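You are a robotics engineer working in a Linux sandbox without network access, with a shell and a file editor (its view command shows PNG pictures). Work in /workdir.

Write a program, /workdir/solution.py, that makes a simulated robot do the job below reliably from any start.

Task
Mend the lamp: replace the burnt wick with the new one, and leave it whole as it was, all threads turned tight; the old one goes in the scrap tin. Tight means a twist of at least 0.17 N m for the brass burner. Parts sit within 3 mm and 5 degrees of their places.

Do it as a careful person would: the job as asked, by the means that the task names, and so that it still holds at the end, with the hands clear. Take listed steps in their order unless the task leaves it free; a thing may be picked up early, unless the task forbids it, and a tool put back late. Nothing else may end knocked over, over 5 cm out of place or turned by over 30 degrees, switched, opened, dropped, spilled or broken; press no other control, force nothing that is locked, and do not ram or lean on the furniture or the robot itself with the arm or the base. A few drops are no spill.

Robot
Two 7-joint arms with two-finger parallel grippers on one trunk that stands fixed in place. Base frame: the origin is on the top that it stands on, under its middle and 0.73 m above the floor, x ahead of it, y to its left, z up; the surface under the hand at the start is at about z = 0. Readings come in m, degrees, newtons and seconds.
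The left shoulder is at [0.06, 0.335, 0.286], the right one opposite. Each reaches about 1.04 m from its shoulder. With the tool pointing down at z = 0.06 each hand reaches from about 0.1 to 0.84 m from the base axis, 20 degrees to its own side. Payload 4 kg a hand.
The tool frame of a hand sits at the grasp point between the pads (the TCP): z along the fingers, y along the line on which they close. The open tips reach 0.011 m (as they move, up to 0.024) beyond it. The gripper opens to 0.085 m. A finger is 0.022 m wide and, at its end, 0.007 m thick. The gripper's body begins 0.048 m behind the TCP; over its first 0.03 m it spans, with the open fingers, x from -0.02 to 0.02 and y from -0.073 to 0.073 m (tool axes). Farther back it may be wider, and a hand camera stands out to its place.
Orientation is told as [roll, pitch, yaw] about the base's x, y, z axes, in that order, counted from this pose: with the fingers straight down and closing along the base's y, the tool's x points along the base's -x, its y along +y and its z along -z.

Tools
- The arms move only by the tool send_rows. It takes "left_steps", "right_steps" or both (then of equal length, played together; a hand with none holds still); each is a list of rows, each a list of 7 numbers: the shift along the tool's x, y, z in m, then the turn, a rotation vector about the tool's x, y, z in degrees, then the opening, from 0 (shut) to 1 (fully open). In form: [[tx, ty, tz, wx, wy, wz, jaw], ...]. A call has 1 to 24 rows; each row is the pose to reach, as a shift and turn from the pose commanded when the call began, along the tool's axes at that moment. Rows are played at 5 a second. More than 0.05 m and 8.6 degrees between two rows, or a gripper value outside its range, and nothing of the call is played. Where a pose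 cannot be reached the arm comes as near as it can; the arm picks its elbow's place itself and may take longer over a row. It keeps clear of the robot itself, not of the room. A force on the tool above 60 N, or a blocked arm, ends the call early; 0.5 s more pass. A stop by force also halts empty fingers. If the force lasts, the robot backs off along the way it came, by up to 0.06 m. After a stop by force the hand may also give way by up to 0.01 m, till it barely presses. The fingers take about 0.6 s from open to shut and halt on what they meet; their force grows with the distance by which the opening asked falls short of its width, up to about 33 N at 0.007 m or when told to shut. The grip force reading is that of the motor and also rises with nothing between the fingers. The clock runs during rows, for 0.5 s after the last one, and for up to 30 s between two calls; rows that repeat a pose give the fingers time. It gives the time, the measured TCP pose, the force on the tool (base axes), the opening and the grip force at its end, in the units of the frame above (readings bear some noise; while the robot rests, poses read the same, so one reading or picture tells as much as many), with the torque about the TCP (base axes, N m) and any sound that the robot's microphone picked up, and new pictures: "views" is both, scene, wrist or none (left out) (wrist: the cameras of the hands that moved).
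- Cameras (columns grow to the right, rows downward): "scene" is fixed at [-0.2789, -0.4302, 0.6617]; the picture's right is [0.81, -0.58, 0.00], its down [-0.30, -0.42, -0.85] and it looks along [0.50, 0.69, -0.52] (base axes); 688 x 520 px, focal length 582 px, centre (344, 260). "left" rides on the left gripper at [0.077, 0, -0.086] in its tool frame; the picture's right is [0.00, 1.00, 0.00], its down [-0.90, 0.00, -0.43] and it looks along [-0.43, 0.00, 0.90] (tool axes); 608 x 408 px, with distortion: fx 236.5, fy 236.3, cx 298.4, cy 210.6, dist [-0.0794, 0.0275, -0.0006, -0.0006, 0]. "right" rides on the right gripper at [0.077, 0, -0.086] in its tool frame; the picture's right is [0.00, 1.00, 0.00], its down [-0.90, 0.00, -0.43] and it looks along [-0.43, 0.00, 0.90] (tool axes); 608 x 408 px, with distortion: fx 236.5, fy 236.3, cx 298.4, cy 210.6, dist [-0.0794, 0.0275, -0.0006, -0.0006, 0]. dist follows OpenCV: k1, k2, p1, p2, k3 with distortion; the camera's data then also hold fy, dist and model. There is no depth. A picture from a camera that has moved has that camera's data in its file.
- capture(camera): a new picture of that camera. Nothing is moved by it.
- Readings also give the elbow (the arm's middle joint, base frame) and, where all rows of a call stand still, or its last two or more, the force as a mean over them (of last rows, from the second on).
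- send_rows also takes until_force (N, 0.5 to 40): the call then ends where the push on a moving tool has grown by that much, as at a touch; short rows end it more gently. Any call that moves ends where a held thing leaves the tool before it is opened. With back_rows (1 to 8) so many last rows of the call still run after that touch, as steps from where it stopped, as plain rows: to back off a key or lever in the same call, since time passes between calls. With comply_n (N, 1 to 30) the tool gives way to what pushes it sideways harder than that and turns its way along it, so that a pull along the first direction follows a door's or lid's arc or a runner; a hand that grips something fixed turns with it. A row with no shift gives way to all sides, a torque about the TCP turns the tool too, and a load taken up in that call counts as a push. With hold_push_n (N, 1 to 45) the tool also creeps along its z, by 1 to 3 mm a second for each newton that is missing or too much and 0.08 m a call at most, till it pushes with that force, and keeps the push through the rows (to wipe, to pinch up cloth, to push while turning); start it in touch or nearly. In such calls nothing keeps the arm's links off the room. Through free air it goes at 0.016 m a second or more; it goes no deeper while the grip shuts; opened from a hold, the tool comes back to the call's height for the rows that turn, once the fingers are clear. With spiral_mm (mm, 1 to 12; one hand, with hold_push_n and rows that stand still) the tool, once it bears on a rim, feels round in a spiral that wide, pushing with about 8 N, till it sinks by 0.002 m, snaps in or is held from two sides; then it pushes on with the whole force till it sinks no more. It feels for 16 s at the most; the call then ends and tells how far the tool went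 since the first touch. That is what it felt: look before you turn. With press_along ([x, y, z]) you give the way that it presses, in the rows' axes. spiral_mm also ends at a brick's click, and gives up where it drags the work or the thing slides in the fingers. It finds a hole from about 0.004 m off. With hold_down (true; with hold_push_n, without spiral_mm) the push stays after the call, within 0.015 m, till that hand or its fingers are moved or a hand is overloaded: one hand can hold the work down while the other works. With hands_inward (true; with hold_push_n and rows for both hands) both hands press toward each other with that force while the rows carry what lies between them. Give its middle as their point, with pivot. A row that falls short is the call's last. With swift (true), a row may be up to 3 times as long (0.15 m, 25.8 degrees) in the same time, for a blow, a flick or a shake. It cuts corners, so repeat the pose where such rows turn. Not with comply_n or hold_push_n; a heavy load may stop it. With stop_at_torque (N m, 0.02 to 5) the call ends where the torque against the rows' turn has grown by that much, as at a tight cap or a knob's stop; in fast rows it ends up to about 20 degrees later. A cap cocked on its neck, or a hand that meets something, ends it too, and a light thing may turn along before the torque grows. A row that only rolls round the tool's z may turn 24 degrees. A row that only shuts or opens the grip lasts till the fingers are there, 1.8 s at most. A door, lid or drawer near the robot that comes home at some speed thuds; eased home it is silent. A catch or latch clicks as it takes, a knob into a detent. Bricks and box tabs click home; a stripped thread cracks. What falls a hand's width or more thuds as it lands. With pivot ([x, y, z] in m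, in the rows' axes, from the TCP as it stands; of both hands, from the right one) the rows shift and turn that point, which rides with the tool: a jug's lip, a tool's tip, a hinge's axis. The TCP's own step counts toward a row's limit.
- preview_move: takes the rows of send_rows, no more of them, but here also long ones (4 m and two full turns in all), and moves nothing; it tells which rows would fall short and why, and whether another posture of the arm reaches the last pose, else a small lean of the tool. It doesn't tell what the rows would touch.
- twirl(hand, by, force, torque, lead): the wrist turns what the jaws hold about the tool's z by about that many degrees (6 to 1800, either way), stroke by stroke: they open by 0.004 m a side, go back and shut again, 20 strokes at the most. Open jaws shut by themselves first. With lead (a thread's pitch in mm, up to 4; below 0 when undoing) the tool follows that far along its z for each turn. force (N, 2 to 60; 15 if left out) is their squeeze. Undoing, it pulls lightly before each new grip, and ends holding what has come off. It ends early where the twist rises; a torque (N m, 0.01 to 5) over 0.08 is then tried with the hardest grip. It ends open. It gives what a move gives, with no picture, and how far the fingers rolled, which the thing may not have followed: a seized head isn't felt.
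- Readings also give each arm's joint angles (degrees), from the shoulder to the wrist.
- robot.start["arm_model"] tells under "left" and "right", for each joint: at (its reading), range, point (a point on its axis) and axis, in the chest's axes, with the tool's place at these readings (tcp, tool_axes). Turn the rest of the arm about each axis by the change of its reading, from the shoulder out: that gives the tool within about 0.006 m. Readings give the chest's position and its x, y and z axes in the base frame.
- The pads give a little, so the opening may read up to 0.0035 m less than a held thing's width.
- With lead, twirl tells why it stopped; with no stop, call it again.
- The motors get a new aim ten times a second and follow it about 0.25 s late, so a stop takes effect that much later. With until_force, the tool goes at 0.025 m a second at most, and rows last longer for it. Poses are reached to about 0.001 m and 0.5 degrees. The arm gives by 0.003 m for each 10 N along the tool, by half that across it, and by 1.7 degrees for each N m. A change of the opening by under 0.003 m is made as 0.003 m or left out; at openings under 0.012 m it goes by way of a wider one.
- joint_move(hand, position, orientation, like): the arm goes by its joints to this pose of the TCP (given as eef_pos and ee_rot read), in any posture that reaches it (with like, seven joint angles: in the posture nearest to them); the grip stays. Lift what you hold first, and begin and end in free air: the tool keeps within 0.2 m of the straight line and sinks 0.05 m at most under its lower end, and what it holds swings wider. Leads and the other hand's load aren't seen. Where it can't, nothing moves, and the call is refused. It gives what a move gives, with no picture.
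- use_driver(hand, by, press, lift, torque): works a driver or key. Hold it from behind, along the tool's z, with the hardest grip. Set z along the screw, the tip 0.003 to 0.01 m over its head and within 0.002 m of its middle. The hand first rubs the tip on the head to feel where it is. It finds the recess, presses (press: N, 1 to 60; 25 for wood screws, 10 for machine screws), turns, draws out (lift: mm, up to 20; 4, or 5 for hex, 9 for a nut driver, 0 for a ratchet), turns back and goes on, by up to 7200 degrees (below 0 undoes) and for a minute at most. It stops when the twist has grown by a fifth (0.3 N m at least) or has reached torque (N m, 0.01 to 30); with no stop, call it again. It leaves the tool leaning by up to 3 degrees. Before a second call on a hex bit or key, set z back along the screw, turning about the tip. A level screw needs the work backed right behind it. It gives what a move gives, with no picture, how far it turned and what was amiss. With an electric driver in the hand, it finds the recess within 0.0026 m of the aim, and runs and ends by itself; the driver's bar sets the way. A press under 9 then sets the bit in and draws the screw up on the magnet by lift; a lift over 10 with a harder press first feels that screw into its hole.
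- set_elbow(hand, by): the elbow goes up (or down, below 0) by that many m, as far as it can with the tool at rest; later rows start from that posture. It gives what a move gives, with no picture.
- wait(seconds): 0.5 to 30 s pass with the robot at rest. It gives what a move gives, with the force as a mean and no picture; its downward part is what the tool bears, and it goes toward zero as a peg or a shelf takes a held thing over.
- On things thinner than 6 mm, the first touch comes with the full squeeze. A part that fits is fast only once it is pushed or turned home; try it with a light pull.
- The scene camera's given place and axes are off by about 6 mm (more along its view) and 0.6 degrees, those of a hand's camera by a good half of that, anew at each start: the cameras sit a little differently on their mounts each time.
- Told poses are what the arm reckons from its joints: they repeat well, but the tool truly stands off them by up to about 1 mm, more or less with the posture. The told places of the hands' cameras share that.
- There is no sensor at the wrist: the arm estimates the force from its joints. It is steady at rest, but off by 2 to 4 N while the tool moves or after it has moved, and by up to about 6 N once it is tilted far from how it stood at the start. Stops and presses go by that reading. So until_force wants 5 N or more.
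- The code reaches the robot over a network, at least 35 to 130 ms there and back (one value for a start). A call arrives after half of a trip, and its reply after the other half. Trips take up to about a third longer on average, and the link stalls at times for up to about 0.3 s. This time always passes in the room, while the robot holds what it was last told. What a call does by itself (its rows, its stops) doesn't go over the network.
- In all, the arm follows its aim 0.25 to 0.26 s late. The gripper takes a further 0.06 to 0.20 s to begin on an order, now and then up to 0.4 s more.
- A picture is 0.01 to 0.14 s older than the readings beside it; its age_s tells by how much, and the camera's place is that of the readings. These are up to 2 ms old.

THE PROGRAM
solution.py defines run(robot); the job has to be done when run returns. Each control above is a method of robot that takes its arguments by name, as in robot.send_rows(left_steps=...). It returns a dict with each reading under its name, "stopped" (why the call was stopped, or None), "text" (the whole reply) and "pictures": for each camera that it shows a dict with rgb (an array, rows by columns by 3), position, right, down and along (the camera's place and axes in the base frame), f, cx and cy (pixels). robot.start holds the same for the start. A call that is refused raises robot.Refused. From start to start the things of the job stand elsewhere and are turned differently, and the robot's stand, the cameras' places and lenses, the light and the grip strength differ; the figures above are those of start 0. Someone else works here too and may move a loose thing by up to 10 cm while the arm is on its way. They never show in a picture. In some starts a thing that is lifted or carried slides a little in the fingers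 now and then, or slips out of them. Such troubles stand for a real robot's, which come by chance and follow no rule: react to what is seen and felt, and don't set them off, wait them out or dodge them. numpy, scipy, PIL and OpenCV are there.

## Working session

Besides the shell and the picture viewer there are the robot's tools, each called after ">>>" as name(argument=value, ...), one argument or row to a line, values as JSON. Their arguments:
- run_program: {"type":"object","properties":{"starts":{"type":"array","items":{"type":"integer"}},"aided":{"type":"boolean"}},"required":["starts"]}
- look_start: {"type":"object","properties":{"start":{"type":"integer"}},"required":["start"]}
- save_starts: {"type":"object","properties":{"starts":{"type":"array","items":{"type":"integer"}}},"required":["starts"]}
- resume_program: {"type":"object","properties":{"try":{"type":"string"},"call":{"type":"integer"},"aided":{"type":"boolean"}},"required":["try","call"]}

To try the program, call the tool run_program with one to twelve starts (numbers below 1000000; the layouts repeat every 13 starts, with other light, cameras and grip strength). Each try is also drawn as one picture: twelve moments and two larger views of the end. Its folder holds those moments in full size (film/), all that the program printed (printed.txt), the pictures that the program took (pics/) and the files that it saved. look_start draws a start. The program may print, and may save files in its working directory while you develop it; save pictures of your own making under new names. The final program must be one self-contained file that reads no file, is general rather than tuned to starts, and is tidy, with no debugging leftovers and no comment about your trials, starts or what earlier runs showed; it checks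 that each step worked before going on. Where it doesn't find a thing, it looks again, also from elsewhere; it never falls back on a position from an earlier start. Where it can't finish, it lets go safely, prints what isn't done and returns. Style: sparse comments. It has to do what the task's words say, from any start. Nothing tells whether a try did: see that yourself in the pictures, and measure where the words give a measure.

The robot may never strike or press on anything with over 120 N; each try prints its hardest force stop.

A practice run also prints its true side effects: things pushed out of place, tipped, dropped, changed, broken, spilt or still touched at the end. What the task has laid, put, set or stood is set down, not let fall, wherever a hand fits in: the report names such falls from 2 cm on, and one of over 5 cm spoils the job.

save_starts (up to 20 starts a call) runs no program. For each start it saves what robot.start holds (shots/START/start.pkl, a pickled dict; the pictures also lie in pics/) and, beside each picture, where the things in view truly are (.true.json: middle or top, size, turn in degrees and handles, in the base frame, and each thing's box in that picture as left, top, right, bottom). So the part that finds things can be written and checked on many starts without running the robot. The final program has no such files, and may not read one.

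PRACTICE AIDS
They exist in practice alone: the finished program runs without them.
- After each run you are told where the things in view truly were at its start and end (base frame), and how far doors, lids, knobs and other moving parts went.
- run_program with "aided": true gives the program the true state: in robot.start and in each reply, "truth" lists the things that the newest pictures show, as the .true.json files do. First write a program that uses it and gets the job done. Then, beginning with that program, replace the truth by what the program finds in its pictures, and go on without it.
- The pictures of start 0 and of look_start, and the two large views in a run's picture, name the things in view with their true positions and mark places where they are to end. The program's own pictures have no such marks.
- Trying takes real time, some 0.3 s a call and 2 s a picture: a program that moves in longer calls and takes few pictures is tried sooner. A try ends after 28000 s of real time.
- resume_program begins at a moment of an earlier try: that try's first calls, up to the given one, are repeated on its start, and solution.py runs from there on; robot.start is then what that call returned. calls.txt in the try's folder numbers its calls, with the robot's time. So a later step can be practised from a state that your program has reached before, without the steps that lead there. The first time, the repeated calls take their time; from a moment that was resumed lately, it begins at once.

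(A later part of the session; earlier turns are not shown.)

View /workdir/tmp/m0.png

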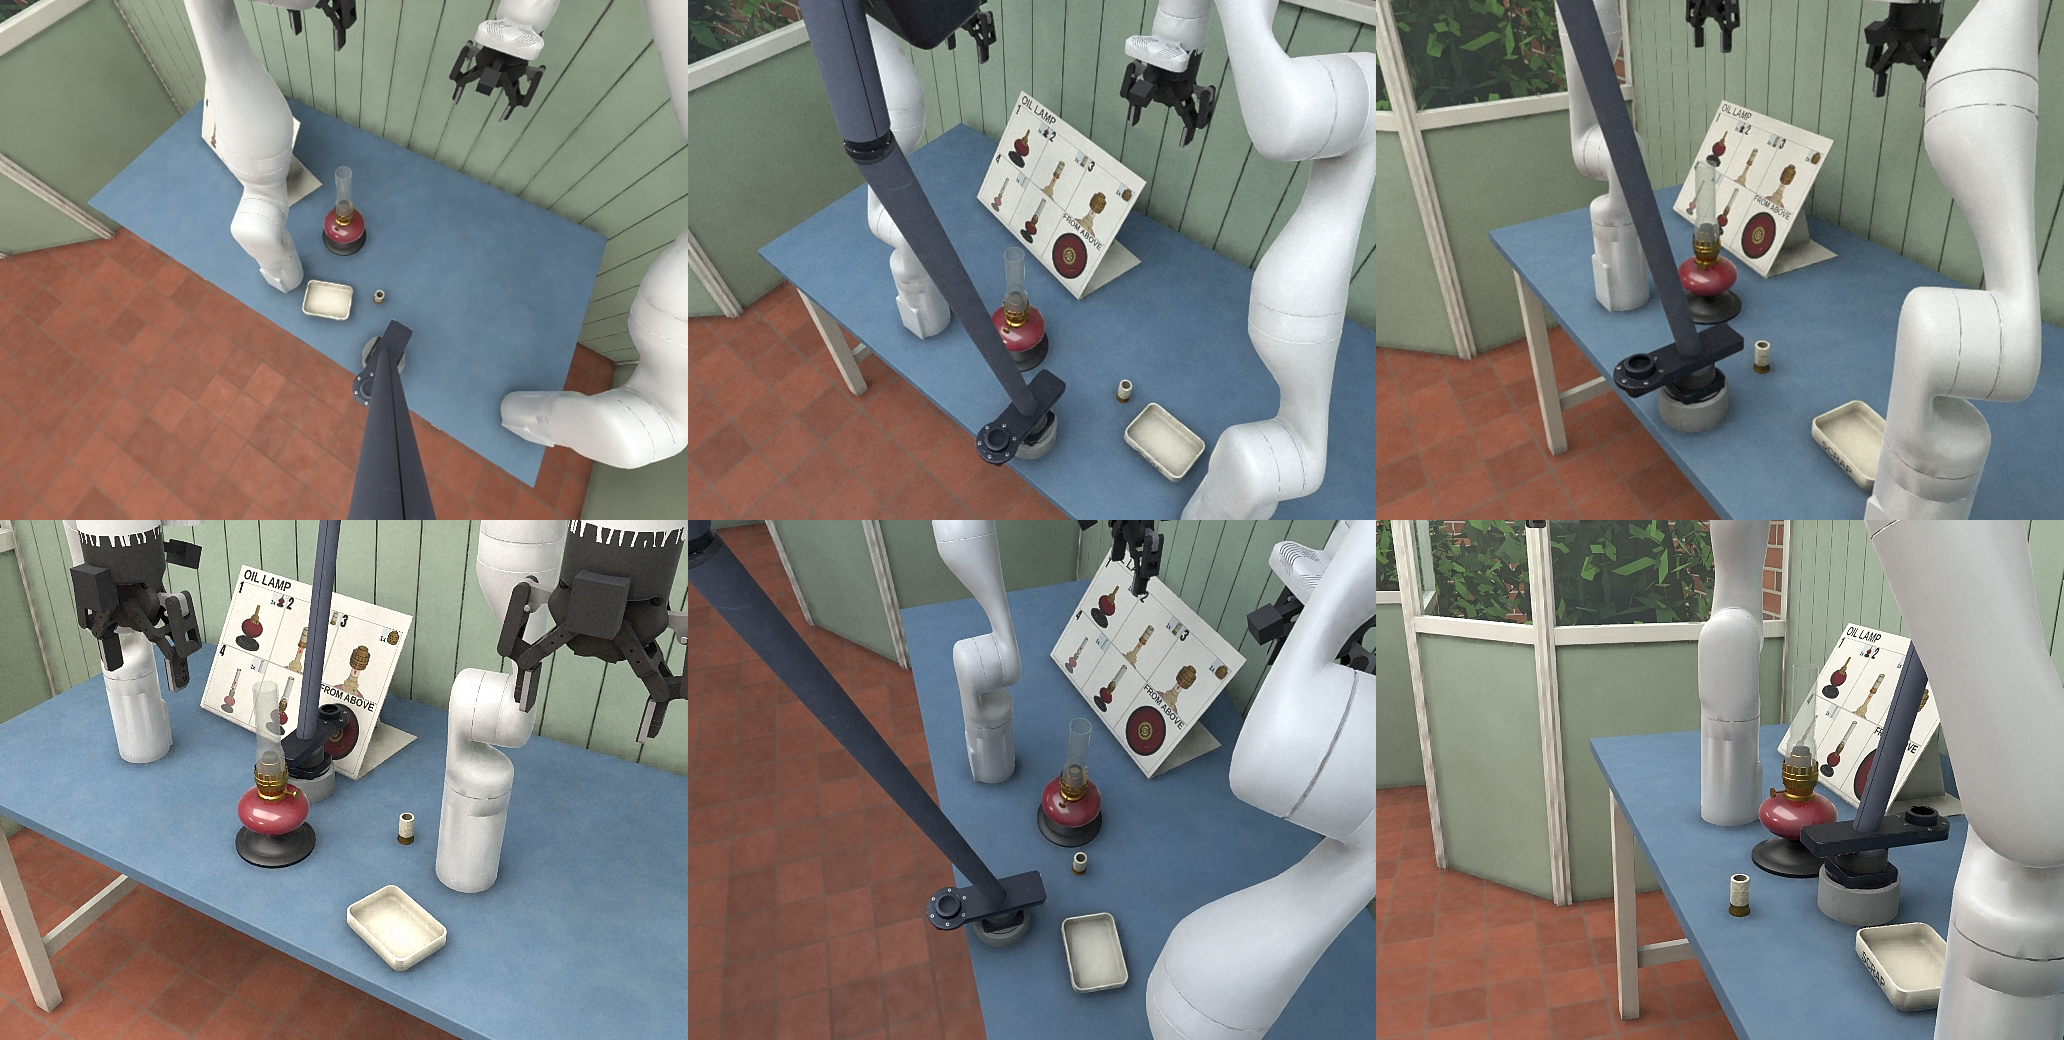

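View /workdir/tmp/m1.png

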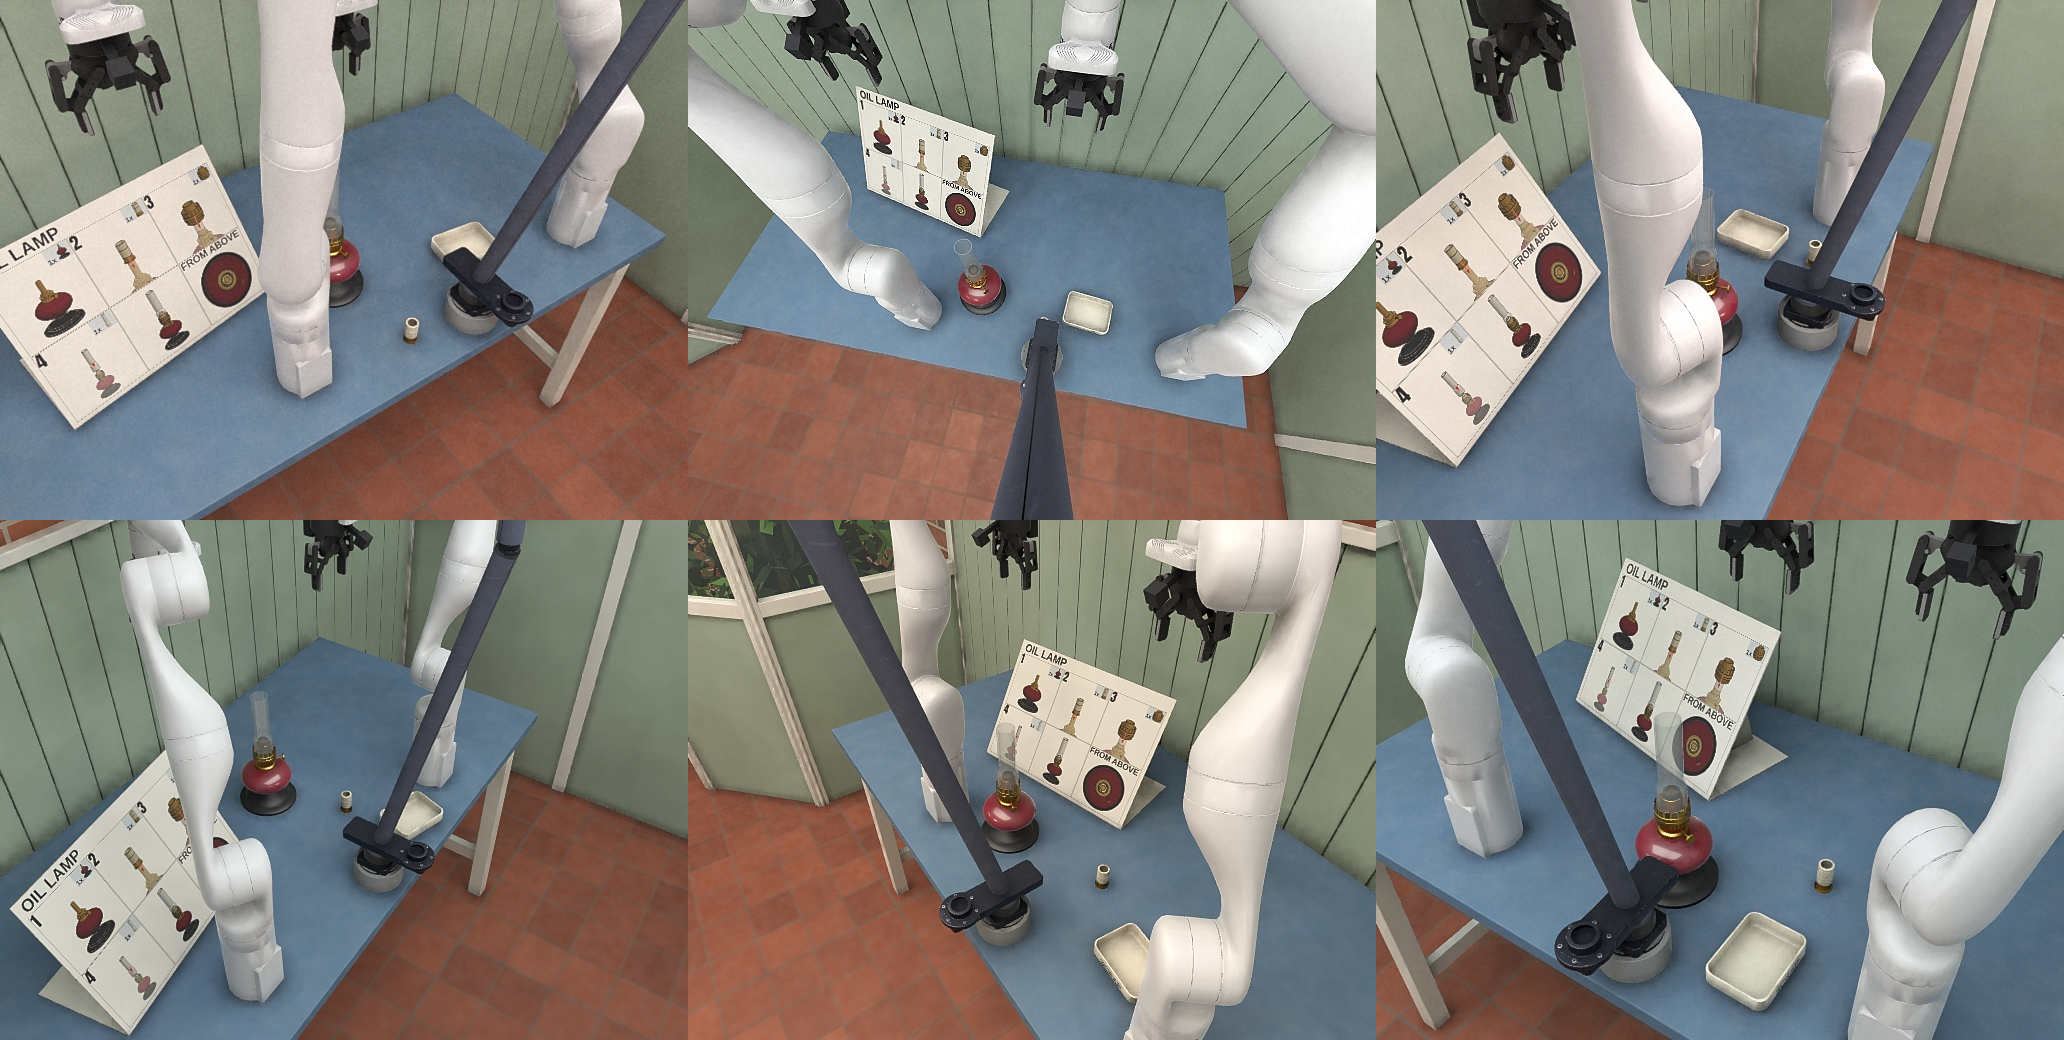

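```bash
cd /workdir; cat > lib0.py <<'EOF'
import numpy as np, cv2, math
from scipy.spatial.transform import Rotation as Rot
R0=np.diag([-1.,1,-1])
def rpy2R(r): return Rot.from_euler('xyz',r,degrees=True).as_matrix()@R0
def R2rpy(R): return Rot.from_matrix(R@R0).as_euler('xyz',degrees=True)
class Bot:
    def __init__(s,robot):
        s.r=robot; s.st=robot.start; s.jaw={h:min(1,s.st[h+'_finger_gap']/0.085) for h in('left','right')}
    def pose(s,h): return np.array(s.st[h+'_eef_pos']),rpy2R(s.st[h+'_ee_rot'])
    def move(s,h,p=None,R=None,jaw=None,step=0.04,ang=8,**kw):
        for _ in range(6):
            p0,Ra=s.pose(h)
            pp=p0 if p is None else np.array(p,float); RR=Ra if R is None else R
            if jaw is not None: s.jaw[h]=jaw
            d=Ra.T@(pp-p0); w=Rot.from_matrix(Ra.T@RR).as_rotvec(degrees=True)
            n=max(1,int(np.ceil(max(np.linalg.norm(d)/step,np.linalg.norm(w)/ang))))
            rows=[[*(d*k/n),*(w*k/n),s.jaw[h]] for k in range(1,min(n,24)+1)]
            s.st=s.r.send_rows(**{h+'_steps':[[float(x) for x in r] for r in rows]},**kw)
            if s.st['stopped']: print('STOPPED',s.st['stopped']); break
            if n<=24: break
        return s.st
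    def show(s,h,tag=''):
        t=s.st
        print(tag,h,'t',t['clock'],t[h+'_eef_pos'],t[h+'_ee_rot'],'F',t[h+'_wrist_force'],'M',t[h+'_moment'],'gap',t[h+'_finger_gap'],'g',t[h+'_grasp_force'],'q',t[h+'_joint angles'],'stop',t['stopped'])
EOF
cat lib0.py > solution.py; cat >> solution.py <<'EOF'
def run(robot):
    b=Bot(robot)
    print([x for x in dir(robot) if not x.startswith('_')])
    h='right'
    b.move(h,[0.36,0.0,0.42],rpy2R([0,0,0])); b.show(h)
    print(b.st['text'])
    b.move(h,[0.30,0.10,0.40],rpy2R([0,0,0])); b.show(h)
    r=robot.capture(camera=h); print(r.keys(), r['text'])
    b.move(h,[0.36,0.28,0.33],rpy2R([0,0,0])); b.show(h)
    robot.capture(camera=h)
    b.move(h,[0.22,0.166,0.34],rpy2R([0,0,90])); b.show(h)
    robot.capture(camera=h)
    b.move(h,[0.122,0.166,0.32],rpy2R([0,0,90])); b.show(h)
    robot.capture(camera=h)
    b.move(h,[0.16,0.10,0.32],rpy2R([0,0,120])); b.show(h)
    b.move(h,[0.16,0.10,0.19],rpy2R([0,0,120])); b.show(h)
    robot.capture(camera=h)
    robot.capture(camera='scene')
    r=robot.preview_move(right_steps=[[0,0,0.1,0,0,0,1],[0,0.3,0.1,0,0,0,1]]); print(r)
EOF
```

```text
(no output)
```

>>> run_program(
  starts=[0],
  aided=true,
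)

```text
start 0: the program ran to its end; ended at 16 s after 14 calls; force stops 0; side effects: none; picture: runs/003_start0/film.png
truly, at the start (base frame, m): oil lamp base middle [0.122, 0.166, 0.081], turned -65.0 degrees; new wick middle [0.242, 0.047, 0.023], turned 43.0 degrees; glass chimney middle [0.122, 0.166, 0.203], turned -65.0 degrees; brass burner middle [0.122, 0.166, 0.135], turned -65.0 degrees; burnt wick middle [0.122, 0.166, 0.143], turned -65.0 degrees; paraffin scrap top [0.193, -0.07, 0.004], turned -56.0 degrees; lamp leaflet middle [0.454, 0.276, 0.133], turned -99.0 degrees
truly, at the end (base frame, m): oil lamp base middle [0.122, 0.166, 0.081], turned -65.0 degrees; new wick middle [0.242, 0.047, 0.023], turned 43.0 degrees; glass chimney middle [0.122, 0.166, 0.203], turned -65.0 degrees; brass burner middle [0.122, 0.166, 0.135], turned -65.0 degrees; burnt wick middle [0.122, 0.166, 0.143], turned -65.0 degrees; paraffin scrap top [0.193, -0.07, 0.004], turned -56.0 degrees; scrap tin middle [0.193, -0.07, 0.013], turned -56.0 degrees; lamp leaflet middle [0.454, 0.276, 0.133], turned -99.0 degrees
]) taken
 right t 5.4 [0.3454, 0.2362, 0.3462] [-0.1, 0.0, 0.1] F [2.2, 0.6, 0.5] M [-0.04, 0.2, 0.09] gap 0.0851 g 0.0 q [63.1, 57.6, -0.6, 5.1, 0.6, 117.4, 116.9] stop None
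 right t 9.6 [0.2193, 0.1663, 0.3409] [0.3, -0.2, 89.7] F [2.4, 0.8, -0.2] M [-0.1, 0.18, -0.09] gap 0.0851 g 0.0 q [45.9, 39.9, -59.8, 59.7, 33.6, 96.1, 175.2] stop None
 right t 11.1 [0.122, 0.1658, 0.319] [-0.2, 0.1, 90.1] F [0.9, 1.8, -0.2] M [-0.24, -0.02, 0.11] gap 0.0851 g 0.0 q [53.3, 37.6, -59.9, 68.4, 32.0, 90.6, 163.2] stop None
 right t 12.7 [0.1606, 0.0999, 0.3206] [-0.4, -0.3, 120.3] F [1.7, 1.3, 0.4] M [-0.28, 0.4, 0.09] gap 0.0851 g 0.0 q [35.6, 52.8, -101.5, 80.7, 54.2, 104.5, 175.3] stop None
 right t 14.9 [0.1597, 0.0992, 0.1899] [0.2, 0.4, 119.6] F [1.2, -0.2, -0.6] M [0.04, 0.09, 0.02] gap 0.0851 g 0.0 q [34.6, 62.4, -94.6, 95.8, 61.8, 91.7, 167.8] stop None
{'stopped': None, 'text': "right hand would fall short: row 2 (row 2: the arm would meet the robot's body; short by 0.203 m and 0.0 degrees; no clear posture reaches the last pose from here; it does with the tool turned by [7.0, -13.0, 0.0] degrees about the base axes)", 'right hand would fall short': "row 2 (row 2: the arm would meet the robot's body; short by 0.203 m and 0.0 degrees; no clear posture reaches the last pose from here; it does with the tool turned by [7.0, -13.0, 0.0] degrees about the base axes)", 'truth': [{'name': 'oil lamp base', 'centre': [0.122, 0.166, 0.081], 'size': [0.128, 0.128, 0.162], 'yaw': -65.0, 'tilt': 0, 'foot_top_z': [0.0, 0.162]}, {'name': 'new wick', 'centre': [0.242, 0.047, 0.023], 'size': [0.027, 0.027, 0.046], 'yaw': 43.0, 'tilt': 0, 'foot_top_z': [0.0, 0.046]}, {'name': 'glass chimney', 'centre': [0.122, 0.166, 0.203], 'size': [0.043, 0.043, 0.15], 'yaw': -65.0, 'tilt': 0, 'foot_top_z': [0.128, 0.278]}, {'name': 'brass burner', 'centre': [0.122, 0.166, 0.135], 'size': [0.051, 0.051, 0.046], 'yaw': -65.0, 'tilt': 0, 'foot_top_z': [0.112, 0.158]}, {'name': 'burnt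 wick', 'centre': [0.122, 0.166, 0.143], 'size': [0.027, 0.027, 0.046], 'yaw': -65.0, 'tilt': 0, 'foot_top_z': [0.12, 0.166]}, {'name': 'paraffin scrap', 'top': [0.193, -0.07, 0.004], 'size': [0.114, 0.084], 'yaw': -56.0}, {'name': 'scrap tin', 'centre': [0.193, -0.07, 0.013], 'size': [0.12, 0.09, 0.026], 'yaw': -56.0, 'tilt': 0, 'foot_top_z': [0.0, 0.026]}, {'name': 'lamp leaflet', 'centre': [0.454, 0.276, 0.133], 'size': [0.42, 0.193, 0.265], 'yaw': -99.0, 'tilt': 0, 'foot_top_z': [0.0, 0.265]}], 'pictures': {}}
```

```bash
cd /workdir; ls -R runs/003_start0; head -c 2500 runs/003_start0/printed.txt; cat runs/003_start0/calls.txt
```

```text
runs/003_start0:
calls.txt
film
film.png
pics
printed.txt
solution.py

runs/003_start0/film:
00_0s.png
01_0s.png
02_5s.png
03_5s.png
04_5s.png
05_11s.png
06_11s.png
07_15s.png
08_15s.png
09_15s.png
10_16s.png
11_16s.png

runs/003_start0/pics:
000_left.json
000_left.png
000_right.json
000_right.png
000_scene.json
000_scene.png
003_right.json
003_right.png
006_right.json
006_right.png
008_right.json
008_right.png
011_right.json
011_right.png
014_right.json
014_right.png
015_scene.json
015_scene.png
['Refused', 'start']
 right t 1.5 [0.3601, -0.0002, 0.4199] [0.0, -0.1, 0.0] F [2.0, 1.3, -0.7] M [-0.17, 0.31, 0.04] gap 0.0851 g 0.0 q [47.8, 18.6, 0.3, 63.2, 0.0, 98.1, 132.5] stop None
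clock: 1.5
left_eef_pos: [0.357, 0.4881, 0.434]
left_ee_rot: [-0.1, 0.1, 0.0]
left_wrist_force: [-0.2, 0.0, 0.0]
left_moment: [-0.02, -0.03, -0.02]
left_finger_gap: 0.0851
left_grasp_force: 0.1
left_joint angles: [-5.1, 3.0, 25.1, 80.4, -1.3, 97.1, -150.0]
left_elbow: [0.0841, 0.338, 0.706]
right_eef_pos: [0.3601, -0.0002, 0.4199]
right_ee_rot: [0.0, -0.1, 0.0]
right_wrist_force: [2.0, 1.3, -0.7]
right_moment: [-0.17, 0.31, 0.04]
right_finger_gap: 0.0851
right_grasp_force: 0.0
right_joint angles: [47.8, 18.6, 0.3, 63.2, 0.0, 98.1, 132.5]
right_elbow: [0.1542, -0.2339, 0.6851]
right joints allow a turn about the tool's z of: [340.0, -50.0]
chest position: [0.0003, -0.0001, 0.2859]
chest axes: [[1.0, -0.0001, 0.0], [0.0001, 1.0, 0.0], [0.0, 0.0, 1.0]]
 right t 3.5 [0.3003, 0.0997, 0.4] [0.0, 0.0, 0.0] F [1.4, 0.2, 0.5] M [-0.18, 0.08, 0.16] gap 0.0851 g 0.1 q [60.3, 25.6, -0.7, 56.4, 0.3, 98.1, 119.2] stop None
dict_keys(['stopped', 'text', 'taken', 'truth', 'pictures']) taken
 right t 5.4 [0.3454, 0.2362, 0.3462] [-0.1, 0.0, 0.1] F [2.2, 0.6, 0.5] M [-0.04, 0.2, 0.09] gap 0.0851 g 0.0 q [63.1, 57.6, -0.6, 5.1, 0.6, 117.4, 116.9] stop None
 right t 9.6 [0.2193, 0.1663, 0.3409] [0.3, -0.2, 89.7] F [2.4, 0.8, -0.2] M [-0.1, 0.18, -0.09] gap 0.0851 g 0.0 q [45.9, 39.9, -59.8, 59.7, 33.6, 96.1, 175.2] stop None
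 right t 11.1 [0.122, 0.1658, 0.319] [-0.2, 0.1, 90.1] F [0.9, 1.8, -0.2] M [-0.24, -0.02, 0.11] gap 0.0851 g 0.0 q [53.3, 37.6, -59.9, 68.4, 32.0, 90.6, 163.2] stop None
 right t 12.7 [0.1606, 0.0999, 0.3206] [-0.4, -0.3, 120.3] F [1.7, 1.3, 0.4] M [-0.28, 0.4, 0.09] gap 0.0851 g 0.0 q [35.6, 52.8, -101.5, 80.7, 54.2, 104.5, 175.3] stop None
 right t 14.9 [0.1597, 0.0992, 0.1899] [0.2, 0.4, 119.6] F [1.2, -0.2, -0.6] M [0.04, 0.09, 0.02] gap 0.0851 g 0.0 q [34.6, 62.4, -94.6, 95.8, 61.8, 91.7, 167.8] stop None
{'stopped': None, 'text': "right hand would fall short: row 2 (row 2: the arm would meet the robot's body; short by 0.203 m and 0.0 degrees; no clear posture reaches the last pose from here; it does with the tool turned by [7.0, -13.0, 0.0] degrees about the base axes)", 'right hand would fall short': "row 2 (row 2: the arm would meet the robot's body; short by 0.203 m and 0.0 degrees; no clear posture reaches the last pose from here; it does with the tool turned1 1.5 s send_rows
2 3.5 s send_rows
3 3.6 s capture
4 5.4 s send_rows
5 5.5 s capture
6 9.6 s send_rows
7 9.7 s capture
8 11.1 s send_rows
9 11.2 s capture
10 12.7 s send_rows
11 14.9 s send_rows
12 15.0 s capture
13 15.1 s capture
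14 15.4 s preview_move
```

```bash
cd /workdir; cat > mont.py <<'EOF'
import sys
from PIL import Image
def mont(files,out,cols=2,scale=1.0):
    ims=[Image.open(f).convert('RGB') for f in files]
    ims=[i.resize((int(i.width*scale),int(i.height*scale)),Image.LANCZOS) for i in ims]
    w=max(i.width for i in ims);h=max(i.height for i in ims)
    W=Image.new('RGB',(w*cols,h*((len(ims)+cols-1)//cols)))
    for j,i in enumerate(ims): W.paste(i,((j%cols)*w,(j//cols)*h))
    W.save(out)
if __name__=='__main__':
    mont(sys.argv[4:],sys.argv[1],int(sys.argv[2]),float(sys.argv[3]))
EOF
python3 mont.py tmp/a.png 2 1.5 runs/003_start0/pics/{006,008,011,014}_right.png
```

```text
(no output)
```

View /workdir/tmp/a.png

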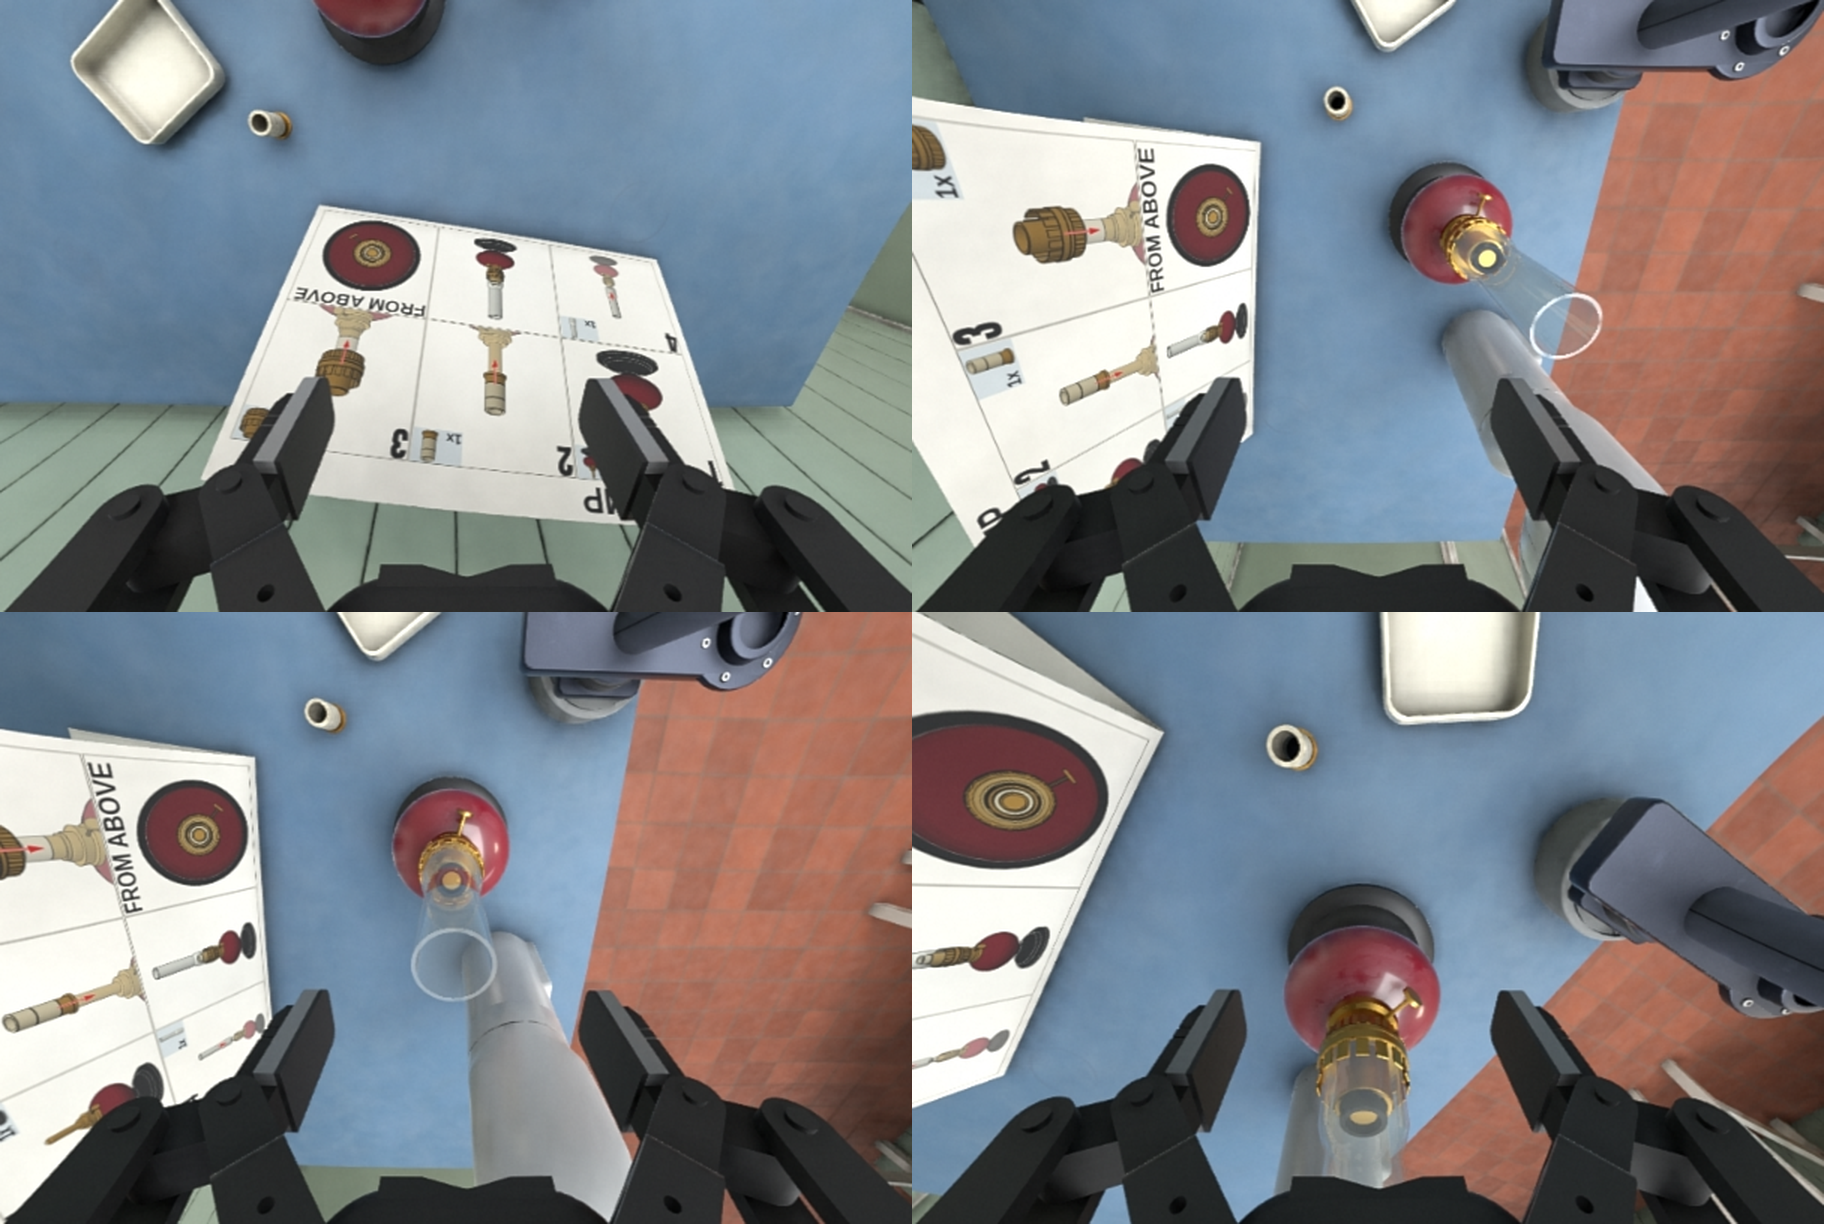

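```bash
cd /workdir; cat >> lib0.py <<'EOF'
def truth(st,name):
    for t in st.get('truth',[]):
        if t['name']==name: return t
def ptruth(st):
    for t in st.get('truth',[]):
        if t['name'] in('oil lamp base','new wick','glass chimney','brass burner','burnt wick'): print('    ',t['name'],t['centre'],t['yaw'],t['tilt'])
EOF
cat lib0.py > solution.py; cat >> solution.py <<'EOF'
def run(robot):
    b=Bot(robot)
    h='right'; L=np.array([0.122,0.166]); R=rpy2R([0,0,90])
    b.move(h,[0.25,0.1,0.36],R); b.show(h)
    b.move(h,[*L,0.32],R); b.show(h)
    b.move(h,[*L,0.255],R); b.show(h)
    b.st=robot.wait(seconds=0.5); b.show(h,'rest')
    b.move(h,jaw=0.0); b.show(h,'grip')
    robot.capture(camera=h)
    for z in (0.257,0.26,0.265,0.275,0.29,0.32):
        b.move(h,[*L,z],R,step=0.01); b.show(h)
        ptruth(robot.capture(camera=h))
    b.st=robot.wait(seconds=0.5); b.show(h,'rest')
    C=np.array([0.28,0.13])
    b.move(h,[*C,0.32],R); b.show(h)
    b.move(h,[*C,0.14],R); b.show(h)
    b.move(h,[*C,0.115],R,until_force=6); b.show(h)
    b.move(h,jaw=1); b.show(h)
    ptruth(robot.capture(camera=h))
    b.move(h,[*C,0.25],R); b.show(h)
    b.move(h,[*L,0.25],R); b.show(h)
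    robot.capture(camera=h)
    b.move(h,[*L,0.20],R); b.show(h)
    robot.capture(camera=h)
    b.move(h,[*L,0.143],R); b.show(h)
    robot.capture(camera=h)
    robot.capture(camera='scene')
EOF
```

```text
(no output)
```

>>> run_program(
  starts=[0],
  aided=true,
)

```text
start 0: the program ran to its end; ended at 28 s after 32 calls; force stops 0; side effects: none; picture: runs/004_start0/film.png
truly, at the start (base frame, m): oil lamp base middle [0.122, 0.166, 0.081], turned -65.0 degrees; new wick middle [0.242, 0.047, 0.023], turned 43.0 degrees; glass chimney middle [0.122, 0.166, 0.203], turned -65.0 degrees; brass burner middle [0.122, 0.166, 0.135], turned -65.0 degrees; burnt wick middle [0.122, 0.166, 0.143], turned -65.0 degrees; paraffin scrap top [0.193, -0.07, 0.004], turned -56.0 degrees; lamp leaflet middle [0.454, 0.276, 0.133], turned -99.0 degrees
truly, at the end (base frame, m): oil lamp base middle [0.122, 0.166, 0.081], turned -65.0 degrees; new wick middle [0.242, 0.047, 0.023], turned 43.0 degrees; glass chimney middle [0.28, 0.13, 0.075], turned -65.0 degrees; brass burner middle [0.122, 0.166, 0.135], turned -65.0 degrees; burnt wick middle [0.122, 0.166, 0.143], turned -65.0 degrees; paraffin scrap top [0.193, -0.07, 0.004], turned -56.0 degrees; scrap tin middle [0.193, -0.07, 0.013], turned -56.0 degrees; lamp leaflet middle [0.454, 0.276, 0.133], turned -99.0 degrees
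5 [0.1214, 0.1668, 0.3202] [-0.3, 0.1, 90.0] F [2.7, -1.1, -2.9] M [0.19, 0.34, -0.12] gap 0.0353 g 32.1 q [51.6, 40.6, -67.3, 67.9, 37.2, 93.3, 159.5] stop None
     oil lamp base [0.122, 0.166, 0.081] -65.0 0
     new wick [0.242, 0.047, 0.023] 43.0 0
     glass chimney [0.121, 0.168, 0.268] -66.0 1
     brass burner [0.122, 0.166, 0.135] -65.0 0
     burnt wick [0.122, 0.166, 0.143] -65.0 0
rest right t 15.7 [0.1216, 0.1667, 0.3197] [-0.2, 0.2, 90.0] F [2.7, -1.3, -3.0] M [0.21, 0.35, -0.13] gap 0.0353 g 33.2 q [51.6, 40.7, -67.3, 67.9, 37.2, 93.2, 159.5] stop None
 right t 17.4 [0.2804, 0.1293, 0.3198] [0.0, -0.1, 90.0] F [2.0, -0.7, -1.0] M [0.0, 0.41, -0.12] gap 0.0353 g 32.8 q [32.6, 44.5, -73.7, 66.0, 42.6, 96.3, 175.5] stop None
 right t 18.9 [0.2795, 0.1309, 0.1396] [-0.2, -0.1, 90.0] F [2.5, -0.1, -1.2] M [0.0, 0.32, 0.0] gap 0.0353 g 32.9 q [31.2, 54.5, -66.3, 86.2, 51.3, 73.2, 166.2] stop None
STOPPED stopped in row 1 (right hand): the force on the tool changed by as much as was asked; the commanded pose now lies on the row's line, as far along as the tool got
 right t 20.5 [0.2797, 0.1297, 0.1275] [-0.1, 0.0, 90.0] F [1.7, 0.1, 2.2] M [-0.09, 0.25, 0.14] gap 0.0353 g 32.6 q [31.0, 55.9, -66.6, 87.1, 52.9, 72.6, 165.1] stop stopped in row 1 (right hand): the force on the tool changed by as much as was asked; the commanded pose now lies on the row's line, as far along as the tool got
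 right t 21.7 [0.28, 0.1297, 0.1275] [-0.1, 0.0, 90.0] F [0.9, 0.5, 1.3] M [-0.07, 0.14, 0.1] gap 0.0851 g 0.0 q [31.0, 55.9, -66.6, 87.1, 52.9, 72.6, 165.1] stop None
     oil lamp base [0.122, 0.166, 0.081] -65.0 0
     new wick [0.242, 0.047, 0.023] 43.0 0
     glass chimney [0.28, 0.13, 0.075] -65.0 0
     brass burner [0.122, 0.166, 0.135] -65.0 0
     burnt wick [0.122, 0.166, 0.143] -65.0 0
 right t 23.4 [0.2799, 0.131, 0.2503] [-0.1, 0.0, 90.0] F [1.1, 1.5, 0.6] M [-0.25, 0.05, 0.02] gap 0.0851 g 0.1 q [31.1, 47.7, -71.6, 75.5, 44.8, 86.7, 172.0] stop None
 right t 25.0 [0.1227, 0.1654, 0.2508] [0.0, -0.2, 89.8] F [1.5, 0.5, 0.3] M [-0.04, 0.07, -0.06] gap 0.0851 g 0.0 q [48.2, 45.6, -70.4, 78.1, 42.6, 84.6, 153.9] stop None
 right t 26.1 [0.121, 0.1663, 0.1989] [0.2, 0.1, 89.9] F [2.3, 1.1, 0.5] M [-0.08, 0.2, 0.04] gap 0.0851 g 0.1 q [48.5, 48.8, -68.1, 83.2, 45.2, 78.3, 151.4] stop None
 right t 27.3 [0.1223, 0.1654, 0.1432] [0.2, 0.1, 90.4] F [1.5, 0.5, 0.3] M [-0.04, 0.17, 0.15] gap 0.0851 g 0.0 q [48.9, 52.4, -65.0, 88.0, 49.0, 71.7, 148.9] stop None
```

```bash
cd /workdir; grep -v '^     [nb]' runs/004_start0/printed.txt | cut -c1-150 | head -28; ls runs/004_start0/pics | grep png; python3 mont.py tmp/a.png 2 1.3 $(ls runs/004_start0/pics/*_right.png | tail -4)
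```

```text
 right t 3.1 [0.2505, 0.0995, 0.3596] [-0.2, 0.1, 90.0] F [1.6, -0.1, -1.0] M [-0.04, 0.12, 0.03] gap 0.0851 g 0.0 q [30.9, 37.5, -73.4, 68.2, 36.3, 9
 right t 4.5 [0.1214, 0.1672, 0.3204] [0.1, 0.1, 89.8] F [1.7, 0.8, 0.3] M [-0.07, -0.01, 0.12] gap 0.0851 g 0.0 q [51.3, 40.8, -67.8, 67.8, 37.2, 93.
 right t 5.5 [0.1222, 0.1652, 0.2546] [-0.1, -0.2, 90.3] F [2.4, 2.0, 0.3] M [-0.44, 0.26, 0.07] gap 0.0851 g 0.1 q [49.4, 43.4, -66.5, 77.7, 39.5, 83
rest right t 6.7 [0.122, 0.1652, 0.2554] [-0.1, -0.3, 90.3] F [2.5, 2.2, 0.6] M [-0.48, 0.26, 0.07] gap 0.0851 g 0.0 q [49.3, 43.3, -66.6, 77.7, 39.5,
grip right t 8.1 [0.122, 0.1652, 0.2554] [0.0, -0.2, 90.3] F [2.3, 2.2, 0.8] M [-0.46, 0.26, 0.06] gap 0.0353 g 33.1 q [49.3, 43.4, -66.6, 77.7, 39.5,
 right t 9.0 [0.1217, 0.1661, 0.2566] [0.2, 0.1, 89.9] F [2.2, 2.1, -0.2] M [-0.42, 0.25, -0.09] gap 0.0353 g 33.0 q [49.6, 43.6, -66.4, 76.8, 39.2, 8
     oil lamp base [0.122, 0.166, 0.081] -65.0 0
     glass chimney [0.122, 0.167, 0.205] -66.0 0
 right t 9.9 [0.1222, 0.1661, 0.2602] [0.1, -0.1, 89.9] F [2.0, 1.0, -0.1] M [-0.24, 0.19, -0.17] gap 0.0353 g 32.9 q [49.5, 43.3, -66.6, 76.7, 39.1, 
     oil lamp base [0.122, 0.166, 0.081] -65.0 0
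     glass chimney [0.122, 0.167, 0.208] -66.0 0
 right t 10.9 [0.122, 0.1662, 0.2657] [-0.2, 0.2, 89.9] F [0.6, 2.2, -0.8] M [-0.36, -0.06, -0.1] gap 0.0353 g 32.5 q [50.0, 43.0, -66.5, 75.7, 39.0, 
     oil lamp base [0.122, 0.166, 0.081] -65.0 0
     glass chimney [0.122, 0.167, 0.213] -66.0 1
 right t 11.8 [0.1221, 0.1656, 0.275] [0.1, -0.1, 90.4] F [2.1, 1.5, -1.3] M [-0.3, 0.18, -0.08] gap 0.0353 g 32.5 q [49.6, 42.5, -67.1, 74.9, 38.5, 8
     oil lamp base [0.122, 0.166, 0.081] -65.0 0
     glass chimney [0.121, 0.167, 0.223] -65.0 0
 right t 12.9 [0.122, 0.1655, 0.2897] [0.1, -0.1, 89.9] F [1.9, 1.4, -1.3] M [-0.29, 0.32, -0.04] gap 0.0353 g 33.3 q [50.0, 41.8, -67.3, 72.9, 37.8, 
     oil lamp base [0.122, 0.166, 0.081] -65.0 0
     glass chimney [0.122, 0.166, 0.238] -66.0 0
 right t 14.5 [0.1214, 0.1668, 0.3202] [-0.3, 0.1, 90.0] F [2.7, -1.1, -2.9] M [0.19, 0.34, -0.12] gap 0.0353 g 32.1 q [51.6, 40.6, -67.3, 67.9, 37.2,
     oil lamp base [0.122, 0.166, 0.081] -65.0 0
     glass chimney [0.121, 0.168, 0.268] -66.0 1
rest right t 15.7 [0.1216, 0.1667, 0.3197] [-0.2, 0.2, 90.0] F [2.7, -1.3, -3.0] M [0.21, 0.35, -0.13] gap 0.0353 g 33.2 q [51.6, 40.7, -67.3, 67.9, 3
 right t 17.4 [0.2804, 0.1293, 0.3198] [0.0, -0.1, 90.0] F [2.0, -0.7, -1.0] M [0.0, 0.41, -0.12] gap 0.0353 g 32.8 q [32.6, 44.5, -73.7, 66.0, 42.6, 
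 right t 18.9 [0.2795, 0.1309, 0.1396] [-0.2, -0.1, 90.0] F [2.5, -0.1, -1.2] M [0.0, 0.32, 0.0] gap 0.0353 g 32.9 q [31.2, 54.5, -66.3, 86.2, 51.3, 7
STOPPED stopped in row 1 (right hand): the force on the tool changed by as much as was asked; the commanded pose now lies on the row's line, as far al
 right t 20.5 [0.2797, 0.1297, 0.1275] [-0.1, 0.0, 90.0] F [1.7, 0.1, 2.2] M [-0.09, 0.25, 0.14] gap 0.0353 g 32.6 q [31.0, 55.9, -66.6, 87.1, 52.9, 7
000_left.png
000_right.png
000_scene.png
007_right.png
009_right.png
011_right.png
014_right.png
016_right.png
018_right.png
020_right.png
027_right.png
031_right.png
033_right.png
035_right.png
036_scene.png
```

View /workdir/tmp/a.png

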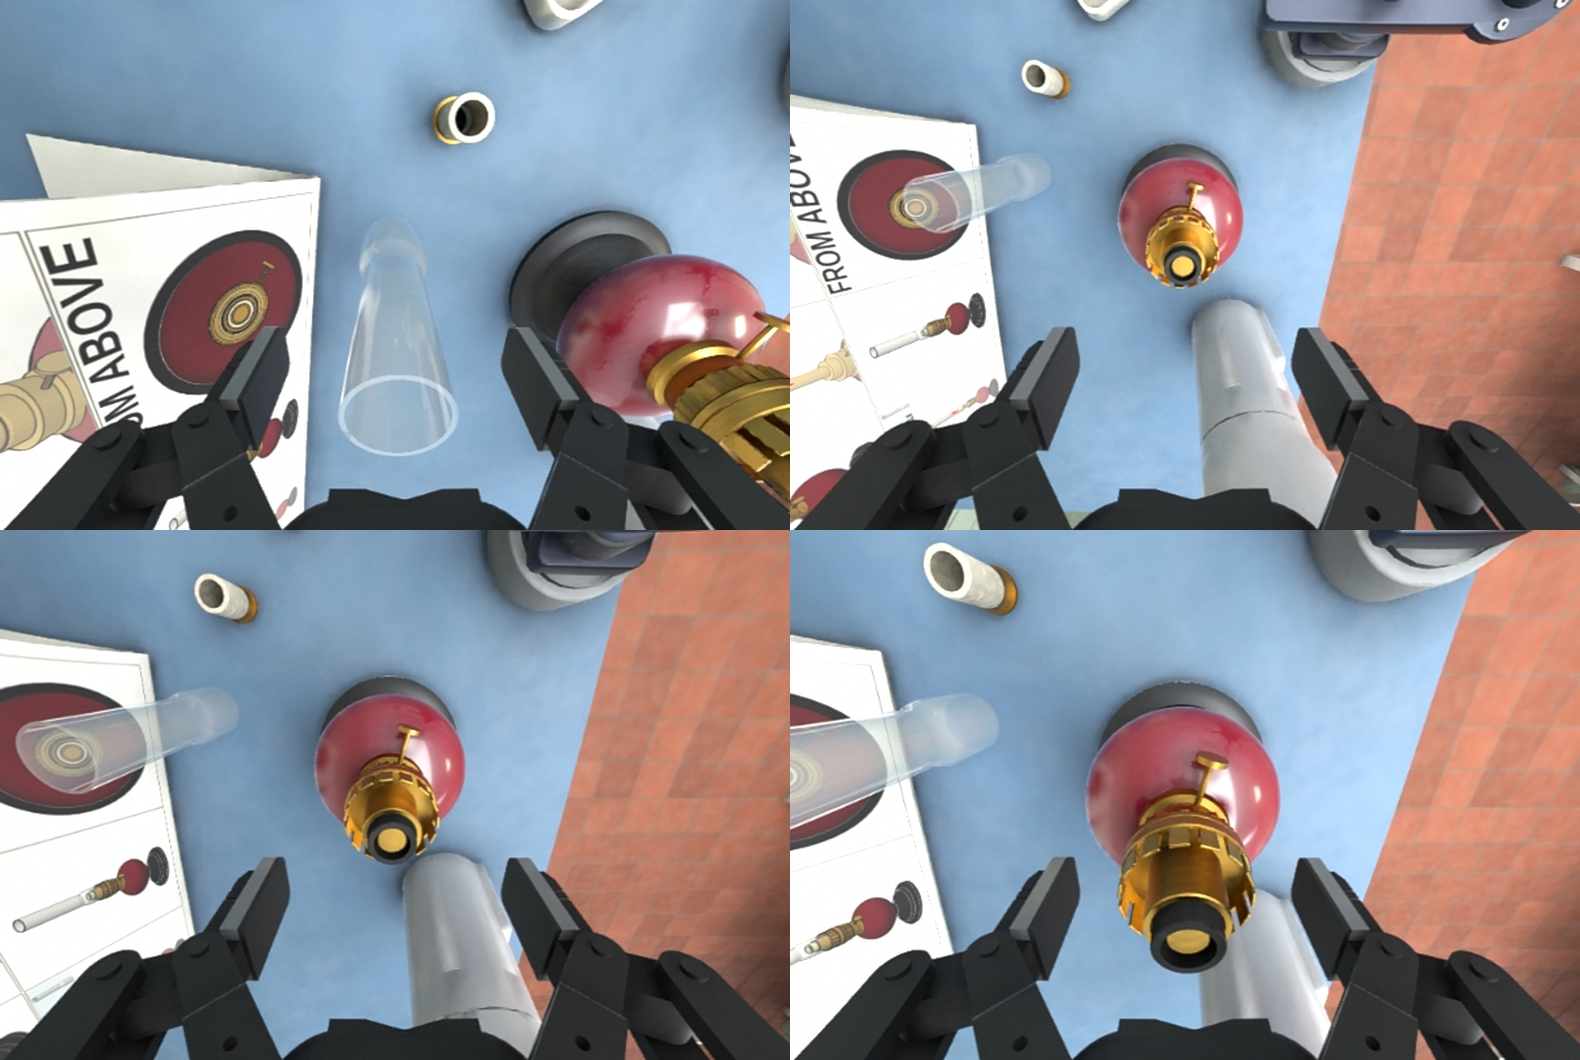

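```bash
cd /workdir; cat lib0.py > solution.py; cat >> solution.py <<'EOF'
def pt(st):
    print('    ',[(t['name'][:6],t['centre'],t['yaw'],t['tilt']) for t in st.get('truth',[]) if t['name'] in('oil lamp base','brass burner','burnt wick')])
def run(robot):
    b=Bot(robot)
    h='right'; L=np.array([0.122,0.166]); R=rpy2R([0,0,90])
    b.move(h,[*L,0.138],rpy2R([0,0,-30])); b.show(h)
    b.move(h,jaw=0.0); b.show(h,'grip')
    pt(robot.capture(camera=h))
    for a in (-27,-24,-20,-15,-10,0,30,60,90):
        b.move(h,[*L,0.138],rpy2R([0,0,a])); b.show(h)
        pt(robot.capture(camera=h))
    for i in range(4):
        b.st=robot.twirl(hand=h,by=-180,force=20,lead=-2); b.show(h); print(b.st['text'].split('\n')[:2], {k:v for k,v in b.st.items() if not k.startswith(('left','right_','chest','truth','pict','text'))})
        pt(robot.capture(camera=h))
EOF
```

```text
(no output)
```

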